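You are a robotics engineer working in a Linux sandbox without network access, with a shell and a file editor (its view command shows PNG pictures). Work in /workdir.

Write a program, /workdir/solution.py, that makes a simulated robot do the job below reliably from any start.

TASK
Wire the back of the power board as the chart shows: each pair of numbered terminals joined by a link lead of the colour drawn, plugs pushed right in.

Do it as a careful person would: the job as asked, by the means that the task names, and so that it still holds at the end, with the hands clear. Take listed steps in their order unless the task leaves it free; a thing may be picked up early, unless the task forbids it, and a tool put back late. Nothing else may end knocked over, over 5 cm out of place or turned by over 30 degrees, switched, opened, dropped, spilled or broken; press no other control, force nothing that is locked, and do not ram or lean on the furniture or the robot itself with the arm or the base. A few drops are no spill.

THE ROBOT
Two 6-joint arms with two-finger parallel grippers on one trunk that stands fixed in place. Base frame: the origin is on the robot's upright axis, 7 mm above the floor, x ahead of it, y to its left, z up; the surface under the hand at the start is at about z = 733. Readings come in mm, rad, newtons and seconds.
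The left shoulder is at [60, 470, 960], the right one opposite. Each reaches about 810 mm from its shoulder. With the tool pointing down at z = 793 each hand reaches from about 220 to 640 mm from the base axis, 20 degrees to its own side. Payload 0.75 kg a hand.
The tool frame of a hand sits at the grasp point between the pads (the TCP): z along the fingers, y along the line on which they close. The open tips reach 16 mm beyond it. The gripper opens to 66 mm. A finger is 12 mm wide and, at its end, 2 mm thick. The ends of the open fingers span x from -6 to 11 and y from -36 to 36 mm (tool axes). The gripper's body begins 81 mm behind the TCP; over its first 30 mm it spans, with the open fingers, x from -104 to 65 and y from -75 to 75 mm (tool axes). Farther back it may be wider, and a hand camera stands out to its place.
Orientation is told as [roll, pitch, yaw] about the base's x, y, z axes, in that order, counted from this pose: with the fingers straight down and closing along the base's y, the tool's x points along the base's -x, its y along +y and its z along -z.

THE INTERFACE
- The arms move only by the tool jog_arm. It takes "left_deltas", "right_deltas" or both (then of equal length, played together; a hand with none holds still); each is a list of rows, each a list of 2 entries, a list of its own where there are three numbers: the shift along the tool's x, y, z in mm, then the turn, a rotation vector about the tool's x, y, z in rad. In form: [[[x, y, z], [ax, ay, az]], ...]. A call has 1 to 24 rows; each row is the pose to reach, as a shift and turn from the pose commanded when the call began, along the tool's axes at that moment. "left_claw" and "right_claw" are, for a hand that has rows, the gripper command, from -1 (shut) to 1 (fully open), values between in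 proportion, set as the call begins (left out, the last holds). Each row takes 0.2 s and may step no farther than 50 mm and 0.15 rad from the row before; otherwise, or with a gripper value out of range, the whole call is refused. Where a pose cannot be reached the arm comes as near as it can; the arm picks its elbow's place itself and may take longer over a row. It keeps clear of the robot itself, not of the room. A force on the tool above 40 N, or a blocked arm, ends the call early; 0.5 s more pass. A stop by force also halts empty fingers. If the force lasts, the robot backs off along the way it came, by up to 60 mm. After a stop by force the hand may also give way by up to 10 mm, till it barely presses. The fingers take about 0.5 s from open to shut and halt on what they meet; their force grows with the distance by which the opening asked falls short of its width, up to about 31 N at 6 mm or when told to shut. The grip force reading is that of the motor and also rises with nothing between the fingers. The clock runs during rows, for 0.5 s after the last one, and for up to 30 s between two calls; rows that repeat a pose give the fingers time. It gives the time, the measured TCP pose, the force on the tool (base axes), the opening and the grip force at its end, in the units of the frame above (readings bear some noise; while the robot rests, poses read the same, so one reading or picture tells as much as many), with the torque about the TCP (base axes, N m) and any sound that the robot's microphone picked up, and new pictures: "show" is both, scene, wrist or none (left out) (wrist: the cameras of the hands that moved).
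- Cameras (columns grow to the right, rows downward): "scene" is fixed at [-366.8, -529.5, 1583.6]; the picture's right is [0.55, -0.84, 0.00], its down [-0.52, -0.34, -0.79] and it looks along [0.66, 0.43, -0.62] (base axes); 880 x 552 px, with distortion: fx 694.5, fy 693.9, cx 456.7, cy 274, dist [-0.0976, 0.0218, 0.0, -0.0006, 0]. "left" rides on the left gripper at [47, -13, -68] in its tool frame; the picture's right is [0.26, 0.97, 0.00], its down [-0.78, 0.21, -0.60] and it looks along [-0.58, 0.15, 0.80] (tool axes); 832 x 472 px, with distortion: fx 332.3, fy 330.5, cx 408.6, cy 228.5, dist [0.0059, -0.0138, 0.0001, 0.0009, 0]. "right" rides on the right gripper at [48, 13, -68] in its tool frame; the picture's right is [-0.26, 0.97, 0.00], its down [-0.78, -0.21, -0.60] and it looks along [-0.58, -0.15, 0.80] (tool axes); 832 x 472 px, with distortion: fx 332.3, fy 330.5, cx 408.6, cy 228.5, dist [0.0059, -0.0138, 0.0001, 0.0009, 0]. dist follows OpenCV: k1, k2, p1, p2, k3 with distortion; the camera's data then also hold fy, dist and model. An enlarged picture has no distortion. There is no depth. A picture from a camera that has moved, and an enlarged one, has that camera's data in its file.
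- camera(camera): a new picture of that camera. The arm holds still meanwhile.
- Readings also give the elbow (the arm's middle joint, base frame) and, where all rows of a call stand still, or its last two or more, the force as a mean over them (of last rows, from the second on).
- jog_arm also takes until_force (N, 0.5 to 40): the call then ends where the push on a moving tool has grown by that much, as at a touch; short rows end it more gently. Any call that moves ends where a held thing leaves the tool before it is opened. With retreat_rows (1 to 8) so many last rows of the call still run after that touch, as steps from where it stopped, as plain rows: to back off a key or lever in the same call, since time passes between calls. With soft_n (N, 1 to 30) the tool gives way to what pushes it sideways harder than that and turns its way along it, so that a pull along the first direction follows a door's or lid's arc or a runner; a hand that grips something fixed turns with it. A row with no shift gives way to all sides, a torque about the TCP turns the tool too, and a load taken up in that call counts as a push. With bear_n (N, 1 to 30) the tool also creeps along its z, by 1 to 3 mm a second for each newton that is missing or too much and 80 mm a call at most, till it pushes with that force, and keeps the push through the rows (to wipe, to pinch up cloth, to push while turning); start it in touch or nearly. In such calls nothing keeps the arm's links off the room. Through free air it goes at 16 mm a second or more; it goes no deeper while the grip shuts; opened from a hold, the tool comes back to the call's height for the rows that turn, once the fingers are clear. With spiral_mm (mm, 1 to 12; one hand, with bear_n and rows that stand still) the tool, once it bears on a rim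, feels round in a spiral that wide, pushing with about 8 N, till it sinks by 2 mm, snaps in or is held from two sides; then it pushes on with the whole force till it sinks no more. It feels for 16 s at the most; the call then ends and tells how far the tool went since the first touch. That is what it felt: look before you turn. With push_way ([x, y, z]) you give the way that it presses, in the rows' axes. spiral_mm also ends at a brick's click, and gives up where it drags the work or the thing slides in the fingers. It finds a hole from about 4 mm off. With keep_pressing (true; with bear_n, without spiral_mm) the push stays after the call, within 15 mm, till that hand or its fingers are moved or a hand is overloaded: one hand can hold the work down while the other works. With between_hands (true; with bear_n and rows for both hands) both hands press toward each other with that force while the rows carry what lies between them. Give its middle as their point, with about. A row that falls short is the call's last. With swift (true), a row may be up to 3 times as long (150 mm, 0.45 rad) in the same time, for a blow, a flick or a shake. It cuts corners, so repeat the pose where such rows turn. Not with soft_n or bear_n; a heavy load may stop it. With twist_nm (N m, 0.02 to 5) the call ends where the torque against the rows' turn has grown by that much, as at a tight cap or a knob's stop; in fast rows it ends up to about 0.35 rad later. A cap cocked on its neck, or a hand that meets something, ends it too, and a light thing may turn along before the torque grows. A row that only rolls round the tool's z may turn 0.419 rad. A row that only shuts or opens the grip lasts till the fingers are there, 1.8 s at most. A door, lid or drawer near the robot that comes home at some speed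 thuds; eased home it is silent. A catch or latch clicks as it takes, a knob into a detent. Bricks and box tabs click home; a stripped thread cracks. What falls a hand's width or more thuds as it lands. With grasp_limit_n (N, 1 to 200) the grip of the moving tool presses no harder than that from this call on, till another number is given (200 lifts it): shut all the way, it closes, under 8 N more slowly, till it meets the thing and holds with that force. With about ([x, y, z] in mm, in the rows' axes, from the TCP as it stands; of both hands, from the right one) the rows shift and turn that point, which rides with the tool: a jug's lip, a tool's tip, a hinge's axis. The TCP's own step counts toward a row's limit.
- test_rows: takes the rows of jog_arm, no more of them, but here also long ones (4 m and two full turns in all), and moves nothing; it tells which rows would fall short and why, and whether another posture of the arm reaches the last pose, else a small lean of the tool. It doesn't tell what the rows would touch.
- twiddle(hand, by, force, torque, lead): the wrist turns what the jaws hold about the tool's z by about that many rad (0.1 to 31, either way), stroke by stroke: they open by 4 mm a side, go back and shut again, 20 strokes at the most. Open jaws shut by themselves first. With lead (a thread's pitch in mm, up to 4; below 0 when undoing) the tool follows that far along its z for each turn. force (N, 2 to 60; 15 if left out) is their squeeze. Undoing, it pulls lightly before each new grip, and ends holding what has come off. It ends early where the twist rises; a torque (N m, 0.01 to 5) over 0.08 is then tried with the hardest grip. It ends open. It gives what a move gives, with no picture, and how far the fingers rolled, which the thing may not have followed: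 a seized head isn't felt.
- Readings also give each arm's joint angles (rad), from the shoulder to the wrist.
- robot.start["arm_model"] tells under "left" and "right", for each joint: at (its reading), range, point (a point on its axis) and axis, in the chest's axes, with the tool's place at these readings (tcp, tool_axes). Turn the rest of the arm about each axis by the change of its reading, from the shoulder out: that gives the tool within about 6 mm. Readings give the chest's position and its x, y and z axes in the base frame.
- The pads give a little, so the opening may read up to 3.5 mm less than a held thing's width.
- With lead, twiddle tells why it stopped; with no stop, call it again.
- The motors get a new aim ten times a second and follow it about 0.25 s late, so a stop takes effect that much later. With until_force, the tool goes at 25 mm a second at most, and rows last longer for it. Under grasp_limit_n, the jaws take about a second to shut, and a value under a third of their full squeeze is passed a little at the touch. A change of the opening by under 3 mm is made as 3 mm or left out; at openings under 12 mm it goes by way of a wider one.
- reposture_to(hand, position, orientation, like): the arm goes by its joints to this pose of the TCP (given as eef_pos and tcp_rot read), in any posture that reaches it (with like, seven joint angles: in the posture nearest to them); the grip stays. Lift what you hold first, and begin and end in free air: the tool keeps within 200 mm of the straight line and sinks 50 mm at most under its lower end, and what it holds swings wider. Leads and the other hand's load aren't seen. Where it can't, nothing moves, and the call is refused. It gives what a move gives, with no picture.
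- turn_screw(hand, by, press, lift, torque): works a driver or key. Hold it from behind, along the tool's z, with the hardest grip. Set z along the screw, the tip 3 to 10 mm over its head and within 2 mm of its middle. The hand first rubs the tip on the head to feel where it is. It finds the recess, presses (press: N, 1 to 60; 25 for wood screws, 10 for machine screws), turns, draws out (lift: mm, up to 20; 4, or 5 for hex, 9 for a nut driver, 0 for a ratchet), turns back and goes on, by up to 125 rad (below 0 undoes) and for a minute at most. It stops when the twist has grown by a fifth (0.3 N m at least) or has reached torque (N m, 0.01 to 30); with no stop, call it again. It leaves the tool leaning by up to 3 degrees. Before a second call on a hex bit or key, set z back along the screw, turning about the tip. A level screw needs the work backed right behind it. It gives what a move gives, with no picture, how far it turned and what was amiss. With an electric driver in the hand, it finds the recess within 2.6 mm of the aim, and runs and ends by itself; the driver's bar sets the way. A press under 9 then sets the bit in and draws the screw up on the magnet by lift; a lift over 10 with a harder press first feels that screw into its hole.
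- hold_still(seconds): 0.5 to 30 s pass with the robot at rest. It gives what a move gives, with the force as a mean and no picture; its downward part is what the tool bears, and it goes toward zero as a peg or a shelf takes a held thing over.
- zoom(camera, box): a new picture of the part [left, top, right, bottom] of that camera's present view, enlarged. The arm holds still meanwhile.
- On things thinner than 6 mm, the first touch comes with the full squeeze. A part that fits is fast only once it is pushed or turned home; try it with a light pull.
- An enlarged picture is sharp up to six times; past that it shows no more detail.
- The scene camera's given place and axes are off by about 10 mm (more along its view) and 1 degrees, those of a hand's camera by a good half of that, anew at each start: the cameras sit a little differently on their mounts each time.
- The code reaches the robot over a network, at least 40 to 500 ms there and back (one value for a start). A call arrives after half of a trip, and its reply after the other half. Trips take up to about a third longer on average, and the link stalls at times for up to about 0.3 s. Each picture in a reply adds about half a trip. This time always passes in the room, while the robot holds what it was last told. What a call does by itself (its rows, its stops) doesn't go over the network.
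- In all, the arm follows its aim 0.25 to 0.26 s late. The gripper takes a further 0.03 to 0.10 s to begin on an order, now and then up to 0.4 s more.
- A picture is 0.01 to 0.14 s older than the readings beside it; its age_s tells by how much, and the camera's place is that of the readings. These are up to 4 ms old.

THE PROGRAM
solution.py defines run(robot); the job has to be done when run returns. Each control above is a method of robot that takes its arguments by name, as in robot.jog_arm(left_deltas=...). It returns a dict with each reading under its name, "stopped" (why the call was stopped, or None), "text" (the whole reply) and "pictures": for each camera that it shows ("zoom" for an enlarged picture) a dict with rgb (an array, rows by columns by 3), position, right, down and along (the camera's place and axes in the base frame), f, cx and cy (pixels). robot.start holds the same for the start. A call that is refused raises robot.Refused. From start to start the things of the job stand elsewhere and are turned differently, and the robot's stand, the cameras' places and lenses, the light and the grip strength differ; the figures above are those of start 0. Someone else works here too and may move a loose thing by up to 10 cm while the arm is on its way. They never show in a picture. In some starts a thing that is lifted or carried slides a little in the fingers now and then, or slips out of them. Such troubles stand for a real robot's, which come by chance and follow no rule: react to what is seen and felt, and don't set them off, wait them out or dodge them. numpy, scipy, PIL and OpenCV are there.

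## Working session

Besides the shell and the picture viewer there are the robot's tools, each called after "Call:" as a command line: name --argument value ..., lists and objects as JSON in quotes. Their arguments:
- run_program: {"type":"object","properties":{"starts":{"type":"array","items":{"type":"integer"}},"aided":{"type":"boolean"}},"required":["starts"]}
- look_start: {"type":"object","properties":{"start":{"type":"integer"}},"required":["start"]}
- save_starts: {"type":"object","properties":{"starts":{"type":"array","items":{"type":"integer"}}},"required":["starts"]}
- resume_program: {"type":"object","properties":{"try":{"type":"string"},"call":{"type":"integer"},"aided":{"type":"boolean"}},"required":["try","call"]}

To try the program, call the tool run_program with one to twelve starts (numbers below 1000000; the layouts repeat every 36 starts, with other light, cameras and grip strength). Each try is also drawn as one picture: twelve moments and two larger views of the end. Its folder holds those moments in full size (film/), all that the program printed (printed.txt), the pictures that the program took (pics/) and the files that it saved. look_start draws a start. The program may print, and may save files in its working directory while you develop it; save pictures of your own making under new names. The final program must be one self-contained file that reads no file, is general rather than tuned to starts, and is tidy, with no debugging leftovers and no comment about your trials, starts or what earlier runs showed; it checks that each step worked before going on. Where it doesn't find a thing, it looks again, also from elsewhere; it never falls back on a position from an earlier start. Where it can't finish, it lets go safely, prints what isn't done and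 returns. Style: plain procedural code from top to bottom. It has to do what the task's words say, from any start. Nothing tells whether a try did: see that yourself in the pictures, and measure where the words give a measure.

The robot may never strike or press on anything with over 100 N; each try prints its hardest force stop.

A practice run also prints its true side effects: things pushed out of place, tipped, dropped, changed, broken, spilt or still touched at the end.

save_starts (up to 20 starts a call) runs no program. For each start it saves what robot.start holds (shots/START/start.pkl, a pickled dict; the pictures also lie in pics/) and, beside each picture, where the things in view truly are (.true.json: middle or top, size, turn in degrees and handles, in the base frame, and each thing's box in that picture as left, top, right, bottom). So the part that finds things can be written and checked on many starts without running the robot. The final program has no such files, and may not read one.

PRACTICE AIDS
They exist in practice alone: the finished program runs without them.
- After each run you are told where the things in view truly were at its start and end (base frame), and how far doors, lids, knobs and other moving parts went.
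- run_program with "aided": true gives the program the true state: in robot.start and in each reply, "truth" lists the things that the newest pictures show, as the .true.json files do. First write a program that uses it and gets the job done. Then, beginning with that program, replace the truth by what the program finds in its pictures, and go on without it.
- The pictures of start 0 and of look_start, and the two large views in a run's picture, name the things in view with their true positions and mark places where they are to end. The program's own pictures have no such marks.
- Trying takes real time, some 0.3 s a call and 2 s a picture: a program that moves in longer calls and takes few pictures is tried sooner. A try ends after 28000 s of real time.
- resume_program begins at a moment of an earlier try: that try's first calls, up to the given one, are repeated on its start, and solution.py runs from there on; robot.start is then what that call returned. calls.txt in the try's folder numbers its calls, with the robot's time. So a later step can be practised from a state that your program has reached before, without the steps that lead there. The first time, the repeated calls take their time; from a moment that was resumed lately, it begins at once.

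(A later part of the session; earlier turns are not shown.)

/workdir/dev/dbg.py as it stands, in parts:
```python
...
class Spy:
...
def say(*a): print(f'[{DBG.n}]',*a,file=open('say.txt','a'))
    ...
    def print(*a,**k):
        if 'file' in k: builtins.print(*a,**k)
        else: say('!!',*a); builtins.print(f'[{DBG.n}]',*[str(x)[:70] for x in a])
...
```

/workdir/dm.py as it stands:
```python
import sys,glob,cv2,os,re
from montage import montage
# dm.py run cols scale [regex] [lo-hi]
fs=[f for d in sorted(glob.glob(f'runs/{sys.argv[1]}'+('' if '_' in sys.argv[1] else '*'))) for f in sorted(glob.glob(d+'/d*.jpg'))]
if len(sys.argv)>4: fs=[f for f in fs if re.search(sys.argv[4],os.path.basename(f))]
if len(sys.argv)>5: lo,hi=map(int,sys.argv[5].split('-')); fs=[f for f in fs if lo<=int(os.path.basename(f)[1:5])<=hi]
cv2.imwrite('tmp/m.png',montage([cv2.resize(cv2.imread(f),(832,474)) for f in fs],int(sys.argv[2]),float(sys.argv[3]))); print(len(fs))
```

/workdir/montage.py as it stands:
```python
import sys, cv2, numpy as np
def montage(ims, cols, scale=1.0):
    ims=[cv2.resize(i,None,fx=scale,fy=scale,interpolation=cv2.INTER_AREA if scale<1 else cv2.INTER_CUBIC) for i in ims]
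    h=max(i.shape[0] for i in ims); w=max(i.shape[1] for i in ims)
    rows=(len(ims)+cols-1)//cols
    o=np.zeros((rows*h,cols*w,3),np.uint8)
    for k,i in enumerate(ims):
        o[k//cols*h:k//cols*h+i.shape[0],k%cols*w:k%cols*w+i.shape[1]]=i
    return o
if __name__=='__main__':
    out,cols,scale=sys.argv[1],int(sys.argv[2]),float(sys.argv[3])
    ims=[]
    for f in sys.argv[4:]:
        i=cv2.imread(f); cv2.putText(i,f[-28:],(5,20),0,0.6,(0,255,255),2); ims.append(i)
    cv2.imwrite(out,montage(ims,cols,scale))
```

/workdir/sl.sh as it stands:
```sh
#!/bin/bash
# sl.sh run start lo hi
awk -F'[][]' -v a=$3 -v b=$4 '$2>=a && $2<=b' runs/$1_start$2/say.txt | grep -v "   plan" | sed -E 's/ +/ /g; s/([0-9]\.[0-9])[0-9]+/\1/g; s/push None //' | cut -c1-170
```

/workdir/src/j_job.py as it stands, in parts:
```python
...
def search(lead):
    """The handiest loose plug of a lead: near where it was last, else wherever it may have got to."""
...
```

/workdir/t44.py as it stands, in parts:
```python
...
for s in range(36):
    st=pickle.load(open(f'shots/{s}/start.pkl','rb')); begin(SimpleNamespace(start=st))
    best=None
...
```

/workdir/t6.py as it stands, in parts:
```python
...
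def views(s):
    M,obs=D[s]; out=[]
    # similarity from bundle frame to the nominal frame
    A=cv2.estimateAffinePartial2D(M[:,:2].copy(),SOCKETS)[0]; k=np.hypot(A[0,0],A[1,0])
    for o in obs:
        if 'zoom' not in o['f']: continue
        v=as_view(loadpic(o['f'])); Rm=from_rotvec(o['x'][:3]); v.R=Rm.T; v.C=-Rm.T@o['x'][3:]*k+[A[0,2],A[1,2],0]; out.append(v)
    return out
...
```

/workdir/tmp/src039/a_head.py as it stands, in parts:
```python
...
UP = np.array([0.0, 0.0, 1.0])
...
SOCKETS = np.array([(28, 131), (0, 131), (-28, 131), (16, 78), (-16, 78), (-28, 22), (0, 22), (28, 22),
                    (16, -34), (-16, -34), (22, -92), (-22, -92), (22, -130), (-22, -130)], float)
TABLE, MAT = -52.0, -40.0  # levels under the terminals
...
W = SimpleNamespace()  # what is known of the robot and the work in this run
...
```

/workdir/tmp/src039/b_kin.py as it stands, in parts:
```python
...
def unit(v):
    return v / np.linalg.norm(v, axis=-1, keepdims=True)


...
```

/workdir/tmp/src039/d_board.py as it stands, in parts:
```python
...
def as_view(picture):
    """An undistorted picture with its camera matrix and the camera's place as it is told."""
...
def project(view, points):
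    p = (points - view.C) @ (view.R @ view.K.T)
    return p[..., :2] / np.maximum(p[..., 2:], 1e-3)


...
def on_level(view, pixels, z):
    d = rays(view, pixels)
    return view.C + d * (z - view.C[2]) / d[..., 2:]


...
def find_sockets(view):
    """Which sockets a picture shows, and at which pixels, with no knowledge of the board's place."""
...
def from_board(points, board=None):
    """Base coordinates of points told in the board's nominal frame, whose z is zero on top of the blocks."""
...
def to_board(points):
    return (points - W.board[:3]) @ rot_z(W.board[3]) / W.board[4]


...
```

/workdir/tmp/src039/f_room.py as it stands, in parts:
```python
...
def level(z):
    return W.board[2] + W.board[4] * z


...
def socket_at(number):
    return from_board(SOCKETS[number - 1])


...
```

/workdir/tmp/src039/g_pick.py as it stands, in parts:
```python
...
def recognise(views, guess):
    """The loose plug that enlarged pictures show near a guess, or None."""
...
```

View /workdir/tmp/m.png

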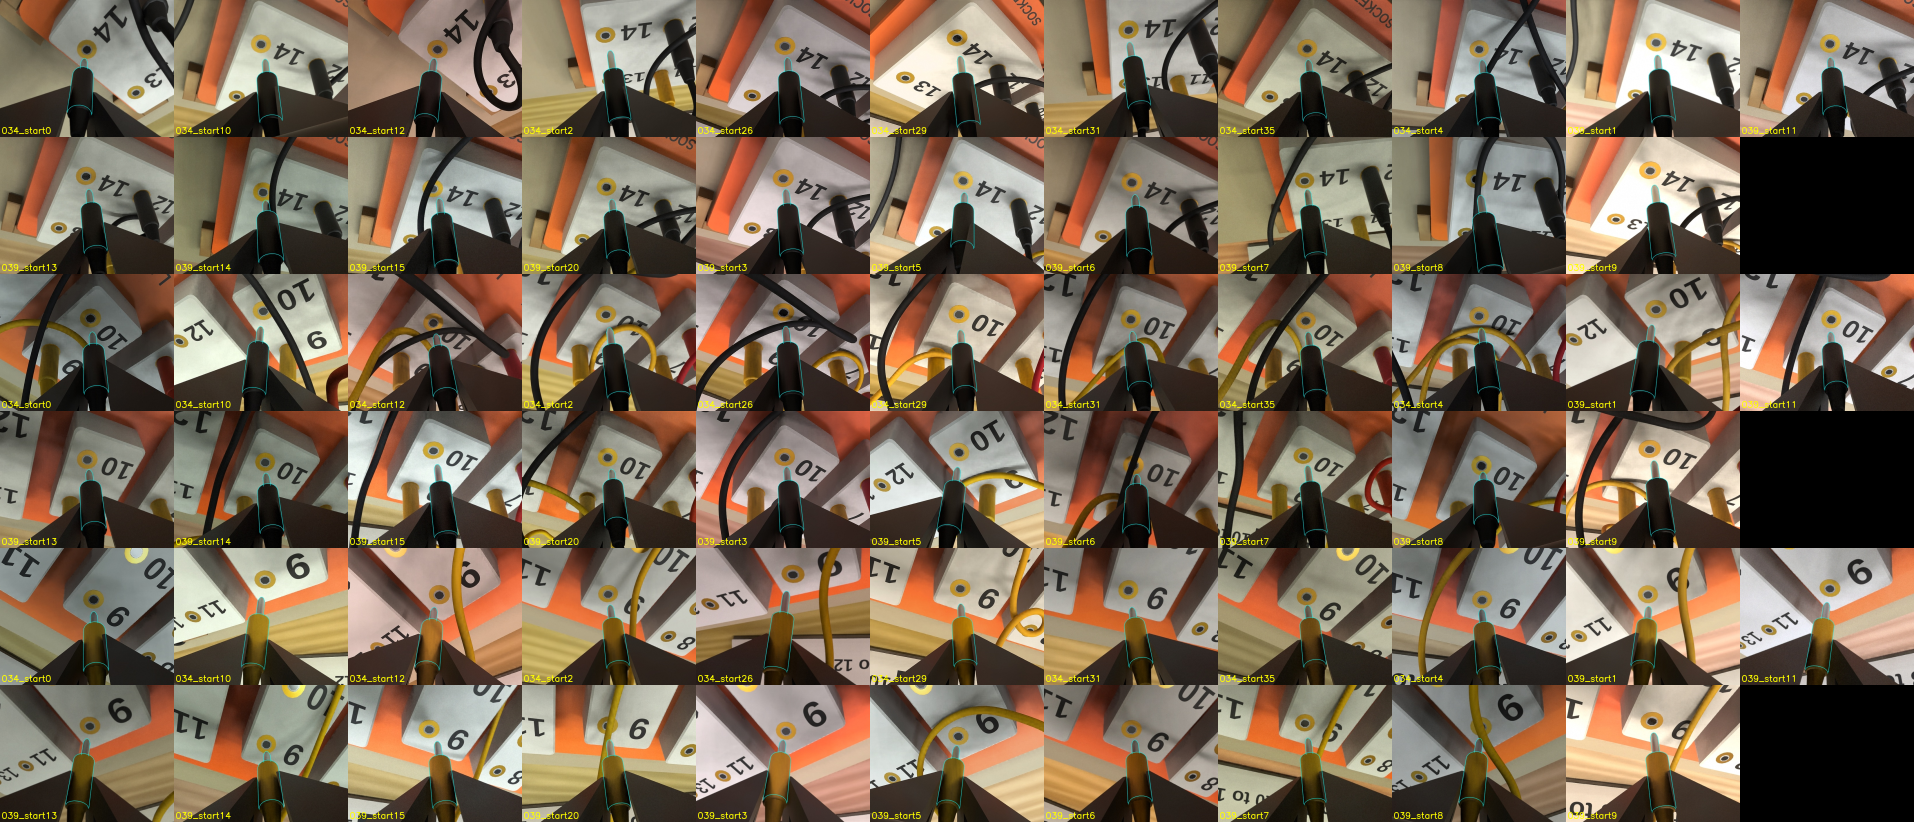

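```bash
cd /workdir && ./sl.sh 039 11 312 346 | cut -c1-150; ./sl.sh 039 11 515 535 | cut -c1-150; python3 dm.py 039_start11 3 0.55 'survey|confirm|inspect' 315-326
```

```text
[313] confirm yellow [ 141.3 -428.2 -54.9] [-0.5 -0.8 -0.0] s60 t85 moved [ 3.2 -0.3 -7.8] truth d[-12, -20, 9] t90
[314] confirm yellow [ 180.8 -424.0 -49.9] [-0.8 -0.4 0.0] s46 t91 moved [ 0.6 -0.4 -3.0] truth d[-10, -22, 5] t90
[314] survey right yellow [ 175. -425. -47.] [([141, -428], 0.6), ([181, -424], 0.4)]
[314] chosen [ 141. -428. -55.] right
[315] at [ 108.4 -379.6 3.0] miss [-0.2 1.6 -0.5] F [2.6, 0.0, 2.6] w 34.1
[317] at [ 140.8 -411.4 -17.4] miss [ 0.0 -3.5 -1.0] F [-12.2, -2.0, 0.7] w 34.1
[318] inspect yellow [ 175.1 -430.4 -37.3] [-0.8 -0.4 -0.0] s28 t87 moved [32.7 -0. 16.9] truth d[-5, -15, -8] t90
[319] at [ 154.2 -368.5 14.5] miss [-0.5 2.2 0.5] F [1.1, -0.2, 1.8] w 34.1
[321] at [ 170.0 -412.2 -6.7 ] miss [-1.0 -3.5 -0.7 ] F [-12.1, -0.9, 1.1] w 34.1
[322] inspect yellow [ 139.9 -434.3 -42.3] [-0.5 -0.8 -0.0] s26 t86 moved [-33.7 -5.9 -4.8] truth d[-11, -14, -3] t90
[323] at [ 108.4 -384.2 10.9] miss [ 0.0 1.5 -0.4 ] F [1.4, 0.2, 3.1] w 34.1
[325] at [ 139.9 -415.3 -10. ] miss [-0.9 -3.6 -1.3] F [-13.4, -1.7, -0.2] w 34.1
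[326] inspect NONE yellow [ 148. -424. -42.] 0.2
[326] !! Socket 11: a plug was not where it had been seen
[329] back [-0. -0. 0.] 0.0 0.0
[337] === FIT yellow 11 right
[340] confirm yellow [ 139.4 -426.4 -55.3] [-0.6 -0.8 -0.0] s59 t89 moved [ 2.2 0.9 -8.2] truth d[-10, -21, 10] t90
[341] confirm yellow [ 180.0 -422.5 -52.1] [-0.8 -0.4 0.0] s55 t91 moved [ 0.7 0.4 -5.1] truth d[-9, -23, 7] t90
[341] survey right yellow [ 150. -418. -47.] [([139, -426], 0.5), ([180, -423], 0.5)]
[341] chosen [ 180. -423. -52.] right
[342] at [ 188.2 -442.3 3.9] miss [-0.8 -1.7 0.2] F [0.1, -0.2, 0.9] w 35.0
[344] at [ 172.7 -397.1 -16.3] miss [-0.3 5.6 -0.0] F [16.0, 4.3, -1.8] w 35.0
[345] inspect NONE yellow [ 192. -417. -52.] 0.5
[345] !! Socket 11: a plug was not where it had been seen
[515] confirm yellow [ 140.1 -426.2 -55.6] [-0.6 -0.8 -0.0] s61 t89 moved [ 2.3 0.8 -8.5] truth d[-11, -21, 10] t90
[516] confirm yellow [ 180.7 -422.3 -52.2] [-0.8 -0.4 0.0] s58 t90 moved [ 0.7 0.4 -5.2] truth d[-9, -23, 7] t90
[516] survey right yellow [ 148. -419. -47.] [([140, -426], 0.6), ([181, -422], 0.5)]
[519] confirm yellow [ 138.8 -428.5 -49.2] [-0.5 -0.8 -0. ] s53 t90 moved [ 0.2 0.2 -2.3] truth d[-9, -19, 4] t90
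[520] confirm yellow [ 181.7 -424.0 -52.7] [-0.8 -0.4 0.0] s60 t91 moved [ 1.1 0.5 -5.6] truth d[-11, -22, 8] t90
[520] survey right yellow [ 130. -450. -47.] [([139, -429], 0.5), ([182, -424], 0.6)]
[523] confirm yellow [ 142.9 -434.3 -52.7 ] [-0.6 -0.8 0.0] s76 t90 moved [ 3.6 -0.2 -5.6] truth d[-14, -14, 8] t90
[524] confirm yellow [ 184.7 -430.6 -53.1] [-0.8 -0.4 0.0] s66 t90 moved [ 2.7 -0.3 -6.1] truth d[-14, -16, 8] t90
[524] survey right yellow [ 0. -510. -47.] [([143, -434], 0.7), ([185, -431], 0.6)]
[524] chosen [ 185. -431. -53.] right
[525] at [ 150.9 -379.7 5. ] miss [-0.1 3.0 1.3] F [0.6, 0.3, 2.3] w 38.9
[527] at [ 177.0 -417.4 -16.7] miss [-0.5 -3.2 -0.3] F [-11.8, -1.4, 1.3] w 38.9
[528] inspect yellow [ 179.6 -430.5 -42.5] [-0.8 -0.4 -0.0] s41 t90 moved [-4.9 -0.3 10.2] truth d[-9, -15, -2] t90
[529] at [ 183.6 -410.3 -49.6] miss [-0.5 1.8 -0.0] F [-13.3, -2.1, 1.9] w 19.9
[530] at [ 184.4 -410.7 -50.3] miss [0.1 1.5 0.2] F [-10.0, -1.2, 2.4] w 19.9
[531] at [ 184.9 -411.6 -48.7] miss [0.6 0.6 1.8] F [-9.6, -1.4, 1.3] w 19.9
[532] at [ 188.5 -413.1 -60.6] miss [1.0 0.4 3.5] push [0. 0. 0.] F [-13.5, -0.9, 5.1] w 19.9
[533] at [ 188.7 -413.4 -60.2] miss [ 0.1 -0.2 0.3] push [0. 0. 0.] F [3.6, 0.6, -0.2] w 19.9
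[534] !! Socket 11: the right hand lost its plug
3
```

View /workdir/tmp/m.png

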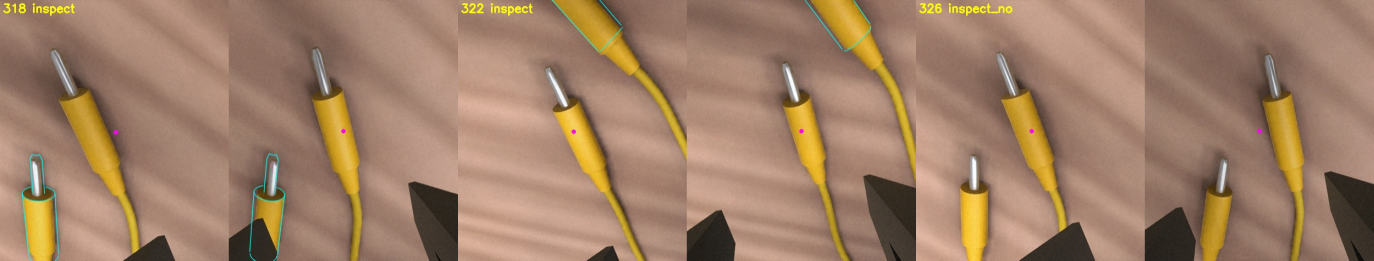

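```bash
cd /workdir && cat > ld.py <<'EOF'
import glob,pickle,re,sys,os
exec(''.join(open(f).read() for f in sorted(glob.glob('src/*.py'))))
np.set_printoptions(suppress=True, linewidth=170, precision=1)
def load(run,ck='w1'):
    vars(W).update(pickle.load(open(f'runs/{run}/ck_{ck}.pkl','rb'))[1])
    return pickle.load(open(f'runs/{run}/views.pkl','rb'))
def dec(u):
    v=SimpleNamespace(**vars(u)); v.rgb=cv2.imdecode(u.rgb,1); v.layers={}; return v
EOF
cat > t50.py <<'EOF'
exec(open('ld.py').read())
for run in sys.argv[1:]:
    V=[e for e in load(run) if e[1]=='inspect']
    for a,b in list(zip(V[::2],V[1::2]))[:9]:
        va,vb=dec(a[2]),dec(b[2]); g=SimpleNamespace(base=a[4]['base'],axis=a[4]['axis'],colour=a[4]['colour'],view=vb,score=.5)
        r=[recognise([v],g) for v in (va,vb)]
        if all(r): print(run,a[0],a[4]['n'],'%.2f %.2f'%(r[0].score,r[1].score),'cam diff',vb.R.T@(r[0].base-r[1].base),'z',to_board(r[1].base)[2].round(1),'q',np.round(vb.motors*100).astype(int),'dq',np.round((vb.motors-va.motors)*100).astype(int))
EOF
OMP_NUM_THREADS=1 python3 t50.py 039_start11 > /tmp/a.txt & OMP_NUM_THREADS=1 python3 t50.py 039_start3; wait; cat /tmp/a.txt
```

```text
039_start3 left 79 0.58 0.74 cam diff [-2.5 -2.4  4.8] z -37.1 q [ 51  18 223  -4  71  69] dq [12 11 -7  0 -6 11]
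039_start3 left 139 0.94 0.92 cam diff [-0.6  0.9 -2.9] z -38.2 q [ 85  53 161  -5 100 119] dq [  4  15 -16   0   2   4]
039_start3 left 200 0.89 0.63 cam diff [-0.8 -0.5 -0.1] z -46.5 q [-21  66 144  -5 103 -60] dq [  7  -6  18   0 -12   7]
039_start3 left 269 0.71 0.61 cam diff [ 0.9 -0.6  1.4] z -36.0 q [ 94  70 131  -4 112   6] dq [-9  1  5  0 -6 -8]
039_start3 right 334 0.77 0.75 cam diff [-0.1 -0.5 -0.6] z -46.9 q [  0  94  89   1 135  14] dq [-8 -1  8  0 -7 -7]
039_start3 right 397 0.90 0.89 cam diff [ 1.3  1.  -2.4] z -38.0 q [101  92  88   0 139 134] dq [  2  19 -30   0  11   2]
039_start3 right 470 0.59 0.79 cam diff [-1.5 -0.3  1.4] z -37.6 q [ 66  36 194   1  88  54] dq [ -9  -2  12   0 -10  -9]
039_start3 left 499 0.70 0.66 cam diff [-0.6  0.5 -1.8] z -38.2 q [101  75 122  -4 117 223] dq [ -5  14 -19   0   5  -5]
039_start3 left 561 0.87 0.87 cam diff [-1.3 -0.   0.3] z -37.3 q [ 95  60 149  -4 105 139] dq [  2  15 -18   0   3   1]
039_start11 left 71 0.74 0.67 cam diff [-0.6 -0.6  0.3] z -36.7 q [ 52  23 215   7  74 -55] dq [ 10  -1  11   0 -10  10]
039_start11 left 130 0.96 0.87 cam diff [-1.  -0.1  0.2] z -36.3 q [ 85  63 143   7 106 131] dq [  3  15 -19   0   4   3]
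039_start11 left 194 0.73 0.62 cam diff [-0.3 -0.7  1.1] z -48.3 q [-18  29 210   7  73  32] dq [13  8 -4  0 -4 13]
039_start11 left 255 0.86 0.72 cam diff [ 0.8  0.6 -1.3] z -37.8 q [ 94  93  87   7 133  43] dq [ -7  -9  24   0 -15  -6]
039_start11 right 318 0.70 0.84 cam diff [-6.1 -0.3  0.4] z -53.9 q [ 10 100  77  11 139 -85] dq [ -6  17 -26   0  10  -5]
039_start11 right 322 0.60 0.74 cam diff [-4.3  0.2  2.4] z -54.0 q [ 16  97  80  -7 125 -29] dq [-8  7 -7  2 -1 -8]
039_start11 right 326 0.65 0.74 cam diff [-12.9  -1.1   1.3] z -52.8 q [ 12 108  59   4 156 -83] dq [ -6  20 -31  -1  12  -4]
039_start11 right 345 0.87 0.79 cam diff [ 8.2 -0.7 -4.5] z -54.3 q [ 18 101  77  -8 125 -27] dq [  8  -6  18  -2 -12   9]
039_start11 right 364 0.73 0.79 cam diff [-6.5 -0.8 -0.8] z -54.2 q [ 10 100  76  11 140 -85] dq [ -6  17 -26   0   9  -4]
```

```bash
cd /workdir && ls shots | wc -l; ls shots/11 shots/11/pics 2>/dev/null | head -20; python3 - <<'EOF'
import json,glob
names=set()
for f in glob.glob('shots/*/pics/*.true.json')+glob.glob('shots/*/*.true.json'):
    d=json.load(open(f)); d=d if isinstance(d,list) else d.get('things',d)
    for t in d: names.add(t['name'])
print(names)
EOF
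python3 - <<'EOF'
import cv2,glob
from montage import montage
ims=[cv2.imread(f) for f in [glob.glob('shots/11/pics/*scene.png')[0]]+glob.glob('runs/039_start11/d0314_survey.jpg')+glob.glob('runs/039_start11/d0524_survey.jpg')+glob.glob('runs/039_start11/d0327*.jpg')]
cv2.imwrite('tmp/m.png',montage([cv2.resize(i,(832,500)) for i in ims],2,.85))
EOF
```

```text
36
shots/11:
pics
start.pkl

shots/11/pics:
000_left.json
000_left.png
000_left.true.json
000_right.json
000_right.png
000_right.true.json
000_scene.json
000_scene.png
000_scene.true.json
{'green link plug', 'yellow link plug', 'red link plug', 'green link lead', 'black link plug', 'yellow link lead', 'red link lead', 'black link lead'}
```

View /workdir/tmp/m.png

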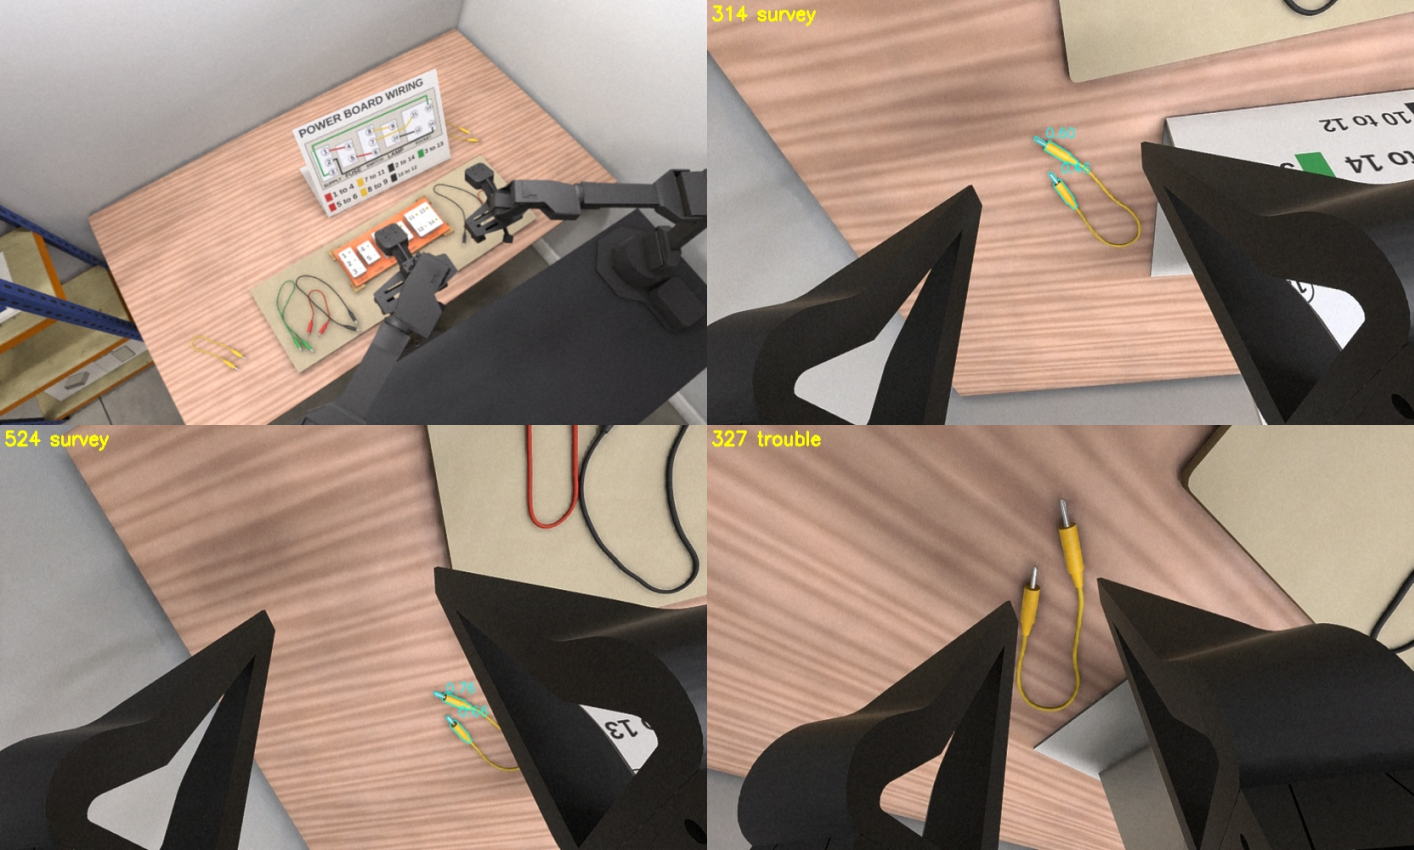

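```bash
cd /workdir && cat > t51.py <<'EOF'
exec(open('ld.py').read())
V=load('039_start11')
for e in [e for e in V if e[1]=='inspect' and e[4]['n'] in (318,322,326,345)]:
    p,R=e[2].tool; print(e[4]['n'],to_board(p+R@[10,0,35])*W.board[4])
v=[e for e in V if e[1]=='survey' and e[4]['n']==314][0][2]
print(to_board(on_level(v,np.array([[(1166-707)/.85,118/.85*472/500],[(1151-707)/.85,276/.85*472/500]]),level(TABLE))))
EOF
python3 t51.py; sed -n '315,320p' runs/039_start11/calls.txt; for s in 1 3 5 6 7 8 9 11 13 14 15 20; do awk -v s=$s '$4=="zoom" && p=="zoom" {d=$2-t; if(m==""||d<m)m=d} {p=$4;t=$2} END{printf "%s:%.1f ",s,m}' runs/039_start$s/calls.txt; done
```

```text
318 [ 108.5 -379.6    3. ]
318 [ 140.9 -411.5  -17.5]
322 [ 154.2 -368.6   14.5]
322 [ 170.1 -412.3   -6.7]
326 [ 108.4 -384.2   10.9]
326 [ 140.  -415.3  -10. ]
345 [ 188.2 -442.4    4. ]
345 [ 172.7 -397.1  -16.4]
[[ 134.6 -310.8  -52. ]
 [ 329.3 -323.4  -52. ]]
315 434.4 s jog_arm
316 434.4 s zoom
317 435.6 s jog_arm
318 435.6 s zoom
319 442.4 s jog_arm
320 442.4 s zoom
1:0.2 3:0.3 5:0.5 6:0.2 7:0.3 8:0.5 9:0.2 11:0.1 13:0.1 14:0.5 15:0.3 20:0.2 
```

```bash
cd /workdir && cat > t52.py <<'EOF'
exec(open('ld.py').read())
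from montage import montage
ims=[]; W.top=783.
for s in range(36):
    st=pickle.load(open(f'shots/{s}/start.pkl','rb')); v=as_view(st['pictures']['scene']); f=find_sockets(v)
    if f is None: continue
    P=on_level(v,f[1],783.); a=P[:,0]+1j*P[:,1]; b=SOCKETS[f[0]]@[1,1j]; k=np.vdot(b-b.mean(),a-a.mean())/np.vdot(b-b.mean(),b-b.mean()); o=a.mean()-k*b.mean()
    W.board=np.array([o.real,o.imag,783,np.angle(k),abs(k)])
    x,y=np.mgrid[300:60:-2.5,450:-450:-2.5]; u=project(v,from_board(np.stack([x,y,0*x+TABLE],2)))
    im=cv2.remap(v.rgb,u.astype(np.float32),None,1)[...,::-1].copy()
    cv2.rectangle(im,(80,-5),(280,46),(255,0,0),1); cv2.putText(im,str(s),(3,20),0,.7,(0,0,0),2); ims.append(im)
cv2.imwrite('tmp/m.png',montage(ims,5,1)); print(len(ims))
EOF
python3 t52.py
```

```text
30
```

View /workdir/tmp/m.png

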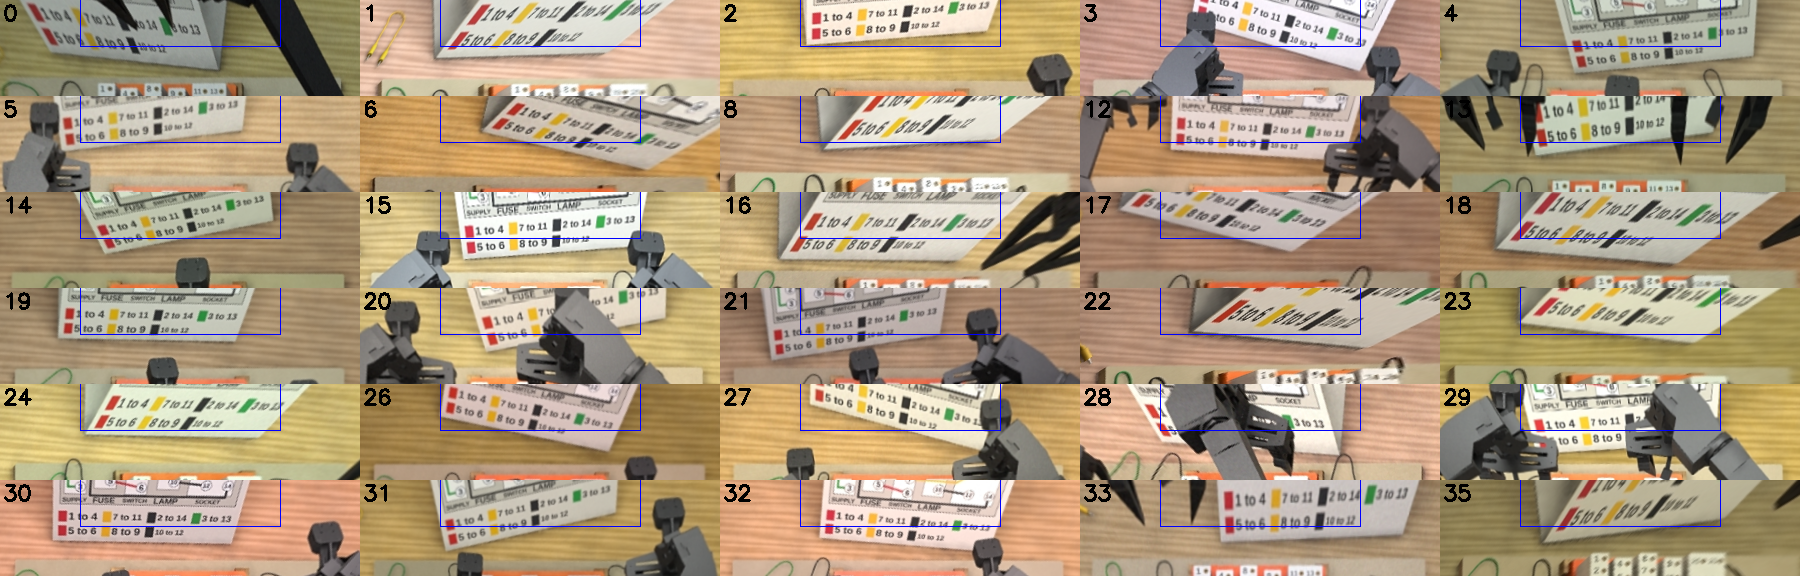

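```bash
cd /workdir && ./sl.sh 039 1 1243 1275 | grep -v None | cut -c1-110; ./sl.sh 039 1 1644 1696 | grep -v "survey\|NONE" | cut -c1-130;  python3 dm.py 039_start1 4 0.5 'final|standing|held' 1243-1696
```

```text
[1243] SEATED 13 False cord [-0.2 0.9 0. ] [([570.0, -27.0, 792.0], 1)]
[1245] ck w7
[1250] ring 9 [-1.8 0.0 0. ]
[1250] !! Socket 9 is empty again
[1250] ring 7 [-1.7 -1.4 0. ]
[1250] !! Socket 7 is empty again
[1250] ring 11 [-1.7 0.2 0. ]
[1250] ring 6 [ 1.1 -1.2 0. ]
[1250] ring 14 [-1.9 1.4 0. ]
[1250] !! Socket 14 is empty again
[1255] ring 1 [2.4 3.1 0. ]
[1255] ring 4 [0.0 1.7 0. ]
[1255] ring 8 [0.2 1.5 0. ]
[1255] ring 9 [-0.3 0.7 0. ]
[1255] ring 7 [0.1 1.7 0. ]
[1255] ring 5 [-0.7 2.2 0. ]
[1255] ring 6 [-0.0 0.8 0. ]
[1255] ring 10 [-0.8 1.6 0. ]
[1255] !! revisit 9
[1262] ring 9 [ 0.3 -0.3 0. ]
[1262] === FIT yellow 9 left
[1265] confirm NONE yellow [ 71. -52. -35.] 0.7
[1266] confirm yellow [ 37.4 -41.6 -8.9 ] [ 0.3 -0.0 -0.9] s25 t21 moved [-84.1 33.8 25.6] truth d[-15, -6, 10
[1267] confirm NONE yellow [134. -61. -35.] 0.4
[1267] survey left yellow [-122. -2. -35.] [([37, -42], 0.2)]
[1270] confirm NONE yellow [ 57. -43. -35.] 0.7
[1271] confirm NONE yellow [ 43. 3. -35.] 0.4
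[1272] confirm yellow [ 47.1 -41.1 -12.1 ] [ 0.7 -0.0 -0.6] s22 t52 moved [ 5.3 -30.0 22.4] truth d[-19, -7, 1
[1273] confirm NONE yellow [104. 27. -35.] 0.4
[1274] confirm yellow [ 9.3 -33.7 12.2] [ 0.4 -0.0 -0.9] s27 t24 moved [-69.4 13.8 46.4 ] truth d[14, -9, -10]
[1274] survey left yellow [-120. -80. -35.] [([47, -41], 0.2), ([9, -34], 0.2)]
[1644] !! revisit 7
[1647] standing 7 None
[1647] ring 7 None
[1649] standing 7 None
[1649] ring 7 None
[1651] standing 7 None
[1651] ring 7 None
[1651] === FIT yellow 7 left
[1655] confirm yellow [ 28.7 -43.7 11.7 ] [ 0.8 -0.5 0.2] s22 t105 moved [-56.1 25.1 45.8] truth d[-1, -7, 3] t0
[1666] confirm yellow [ 95.0 -160.0 -37.5] [-0.7 0.5 0.3] s24 t112 moved [ 0.8 -51.9 -2.6] 
[1672] confirm yellow [ 53.0 -42.3 -21.0] [ 0.7 -0.0 -0.6] s23 t46 moved [ 9.0 0.9 13.6] truth d[-26, -7, 25] t0
[1673] confirm yellow [ 90.7 24.1 -37.1] [ 0.7 0.0 -0.7 ] s22 t45 moved [46.2 5.8 -2.2] 
[1675] confirm yellow [ 6.4 -33.9 16.5] [-0.8 0.0 0.4] s24 t118 moved [-107.5 35.3 50.6] truth d[3, -8, 1] t0
[1678] chosen [ 29. -44. 12.] left
[1680] at [-19.6 -36.1 59.2] miss [2.8 0.8 1.5] F [7.6, -4.6, -0.1] w 38.0
[1682] at [ 17.8 -26. 37.6 ] miss [-0.0 0.8 -0.0] F [-10.2, 5.5, 0.1] w 38.0
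[1683] inspect yellow [ 14.4 -36.1 3.9] [ 0.0 -0.0 -1. ] s42 t2 moved [-14.8 5.5 -7.6] truth d[5, -8, -3] t0
[1684] at [ 22.8 -40.1 20.7] miss [3.0 3.3 1.3] F [9.4, -4.5, -2.2] w 17.9
[1685] at [ 21.7 -40.6 17.8] miss [ 1.8 3.0 -0.6] F [-1.6, 1.4, 1.1] w 17.9
[1686] at [ 20.8 -40.7 17.5 ] miss [ 1.0 2.9 -0.9] F [-5.7, 4.5, -0.2] w 17.9
[1687] at [ 23.8 -48.6 8.5] miss [1.9 1.1 2.6] push [0. 0. 0.] F [-6.1, 5.5, 2.4] w 17.9
[1688] at [ 23.9 -48.5 9.9] miss [0.0 0.1 1.3] push [0. 0. 0.] F [-5.8, 4.3, 0.5] w 17.9
[1690] at [ 16.5 -46.4 14.9] miss [ -6.0 4.3 -35.0] F [15.0, -11.1, -16.4] w 8.6
[1690] picked True w 8.6
[1691] held angle 146 y -1.1 out -0.4 tip [10.0 0.3 -0.4] s2 w 8.6 world y-140 t169 truth[549.0, 68.0, 798.0] y-107.0 t4
[1691] !! Socket 7: a plug sits askew in the fingers
[1694] !! SNAG
[1695] back [0. 0. 0.] 0.4 0.4
7
```

View /workdir/tmp/m.png

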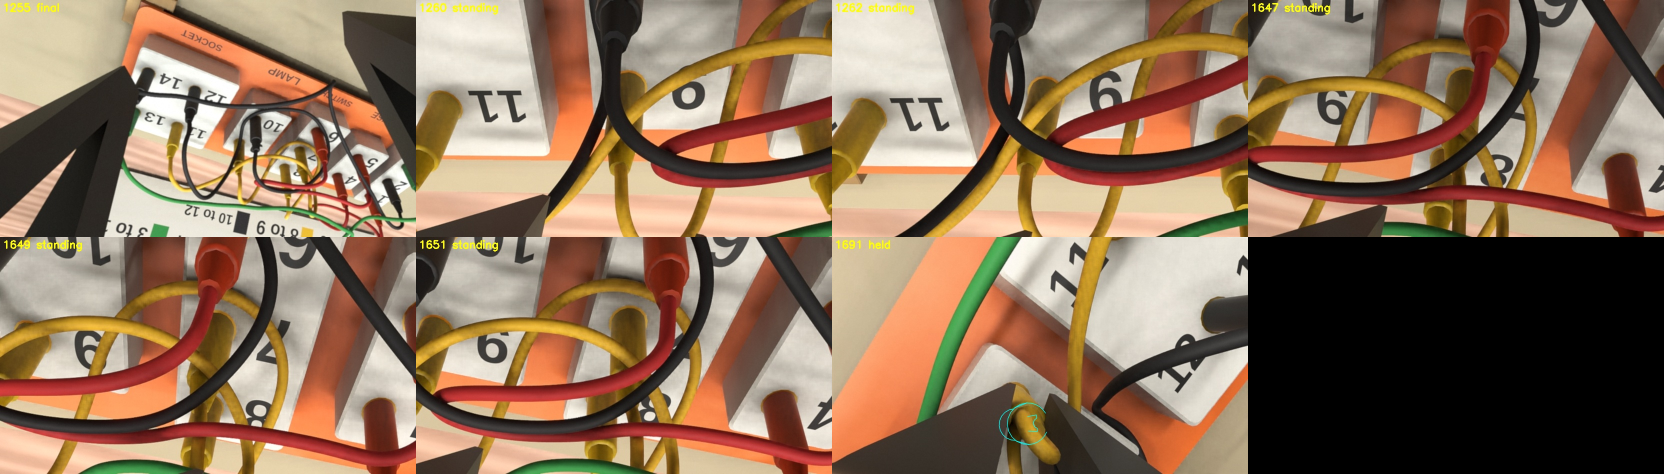

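```bash
cd /workdir && python3 - <<'EOF'
import cv2,glob,numpy as np
fs=sorted(glob.glob('runs/039_start13/d*trouble.jpg'))[1:7]
cv2.imwrite('tmp/m.png',np.hstack([cv2.resize((cv2.resize(cv2.imread(f),(832,474))[70:290,350:460]*1.6).clip(0,255).astype(np.uint8),None,fx=2.5,fy=2.5) for f in fs]))
EOF
./sl.sh 039 13 1095 1111 | cut -c1-110
```

```text
[1095] standing 13 0.3 gap -1.9
[1098] at [ 21.3 -123.0 9.8 ] miss [-0.2 -0.9 0.6] F [-6.6, -5.0, 2.0] w 14.9
[1099] at [ 22.7 -121.6 9.4 ] miss [1.1 0.3 0.2] F [0.3, -0.2, 1.6] w 14.9
[1100] at [ 21.2 -121.8 8.6] miss [-0.4 0.2 -0.5 ] F [5.2, 5.3, -2.5] w 14.9
[1103] at [ 21.8 -121.0 4.6] miss [-0.8 0.1 -0.7] F [-6.2, -4.4, 2.0] w 15.1
[1104] at [ 22.3 -120.7 5.5] miss [-0.3 0.4 0.1] F [-4.4, -4.3, -1.2] w 15.1
[1107] at [ 24.0 -120.2 1.8] miss [0.3 0.1 0.2] F [-3.5, -4.0, 1.8] w 14.9
[1110] at [ 24.1 -119.2 -2.0] miss [-0.6 0.3 0.1] F [-5.1, -4.9, 1.4] w 15.1
[1111] !! Socket 13: a plug's tail could not be taken
```

View /workdir/tmp/m.png

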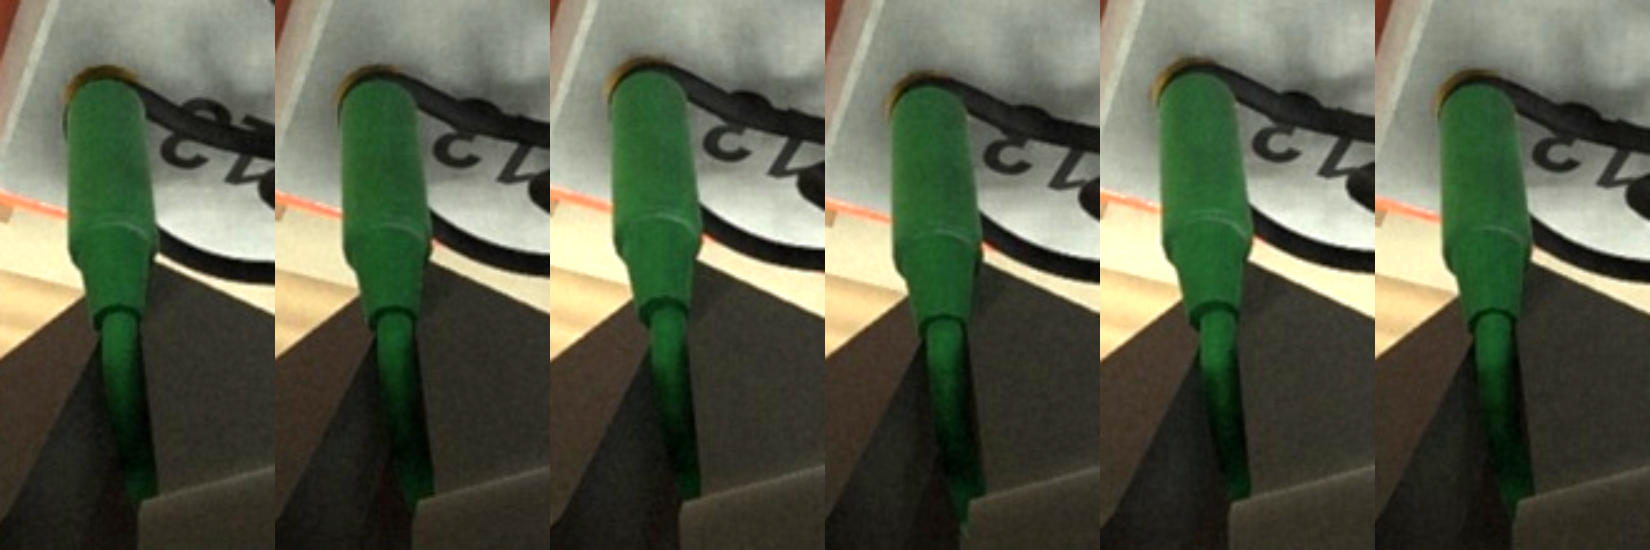

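```bash
cd /workdir && cat > t53.py <<'EOF'
import glob,re,sys,numpy as np
for d in sorted(glob.glob('runs/'+sys.argv[1])):
    if re.search(r'034_start(7|1|20)$',d): continue
    out={'left':[],'right':[]}; cur=[]; seen=set()
    for l in open(d+'/say.txt'):
        m=re.search(r'PRESS (\w+) gap (\S+) lean (\S+) w (\S+)',l)
        if m: cur.append(m.groups())
        m=re.search(r'SEATED (\d+)',l)
        if '=== FIT' in l: cur=[]
        if m and cur and m[1] not in seen: seen.add(m[1]); out[cur[0][0]].append('%s:%.1f'%(m[1],float(cur[0][1]))); cur=[]
    print(d[5:].replace('start',''),'L',*out['left'],'| R',*out['right'])
EOF
python3 t53.py '039_*'
```

```text
039_1 L 1:-0.1 4:-0.8 8:0.7 9:0.8 7:0.8 11:1.5 5:1.3 6:1.4 10:1.6 12:1.7 2:0.1 3:0.8 | R 14:1.5 13:1.9
039_11 L 1:0.3 4:-0.5 8:0.2 9:1.1 5:1.7 6:1.7 2:0.0 3:0.7 | R 12:0.2 10:0.2 14:-0.5 13:-0.2
039_13 L 1:0.1 4:-0.2 8:0.0 9:0.6 5:-0.5 6:0.8 2:-0.6 3:0.3 | R 11:0.2 7:-0.3 12:0.4 10:-0.8 14:0.2
039_14 L 1:1.5 4:1.9 | R 9:-0.3 8:-0.6 11:-1.6 7:-0.1 6:-0.1 5:-0.3 12:-0.5 10:-0.9 2:-0.5 14:-0.8 3:-0.2 13:-1.3
039_15 L 1:0.8 4:0.2 2:0.2 3:0.7 | R 9:1.1 8:1.1 11:1.0 7:0.8 6:0.4 5:0.0 12:0.8 10:0.8 14:1.6 13:1.5
039_20 L 1:-0.0 4:-0.3 | R 9:2.9 8:0.0 11:-0.1 7:1.3 6:0.3 5:-0.7 12:0.6 10:-0.1 2:0.8 14:0.8 3:-0.4 13:0.2
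039_3 L 1:0.7 4:-0.0 8:-1.1 9:-0.1 5:0.1 6:-0.4 2:0.5 3:0.5 | R 11:-0.3 7:1.5 12:0.1 10:0.9 14:0.2 13:0.5
039_5 L 1:-0.3 4:-0.4 8:-0.9 9:0.5 5:-1.4 6:0.1 10:0.1 12:0.3 2:-0.9 3:-1.9 | R 11:-1.1 7:0.8 14:-0.7 13:-0.1
039_6 L 1:1.1 4:1.1 2:0.4 3:0.1 | R 9:1.4 8:0.8 11:1.3 7:0.8 6:2.1 5:1.1 12:1.0 10:3.3 14:0.3 13:1.7
039_7 L 1:0.6 4:1.0 | R 9:0.8 8:1.0 11:0.6 7:0.3 6:0.7 5:-0.1 12:1.3 10:1.0 2:1.3 14:1.6 3:0.0
039_8 L 1:0.8 4:1.2 8:0.9 9:1.7 2:0.9 3:1.0 | R 11:0.2 7:-0.7 6:-0.4 5:-0.3 12:0.6 10:-0.4 14:1.8 13:0.2
039_9 L 1:0.0 4:0.5 2:-0.1 3:-0.6 | R 9:1.3 8:0.9 11:0.5 7:1.5 6:0.6 5:1.6 12:1.2 10:1.2 14:1.6 13:1.8
```

```bash
cd /workdir && cat > t54.py <<'EOF'
exec(open('ld.py').read())
from montage import montage
ims=[]
for run in sys.argv[3:]:
    for e in load(run):
        if e[1] not in sys.argv[1].split(','): continue
        v=dec(e[2]); n=e[4]['number']; hole=e[4].get('hole',socket_at(n)); s=unit(hole-v.C); a=unit(np.cross(s,UP)); u=np.cross(a,s)
        y,x=np.mgrid[16:-10:-.2,-13:13:.2][...,None]; im=cv2.remap(v.rgb,project(v,hole+x*a+y*u).astype(np.float32),None,1)[...,::-1]
        im=(im*(220/np.percentile(im,90))).clip(0,255).astype(np.uint8); cv2.putText(im,'%s:%d'%(run[9:],n),(2,126),0,.45,(255,0,0),1); ims.append(im)
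cv2.imwrite('tmp/m.png',montage(ims,int(sys.argv[2]),1)); print(len(ims))
EOF
python3 t54.py seated 14 039_start8 039_start20 039_start6 039_start1
```

```text
62
```

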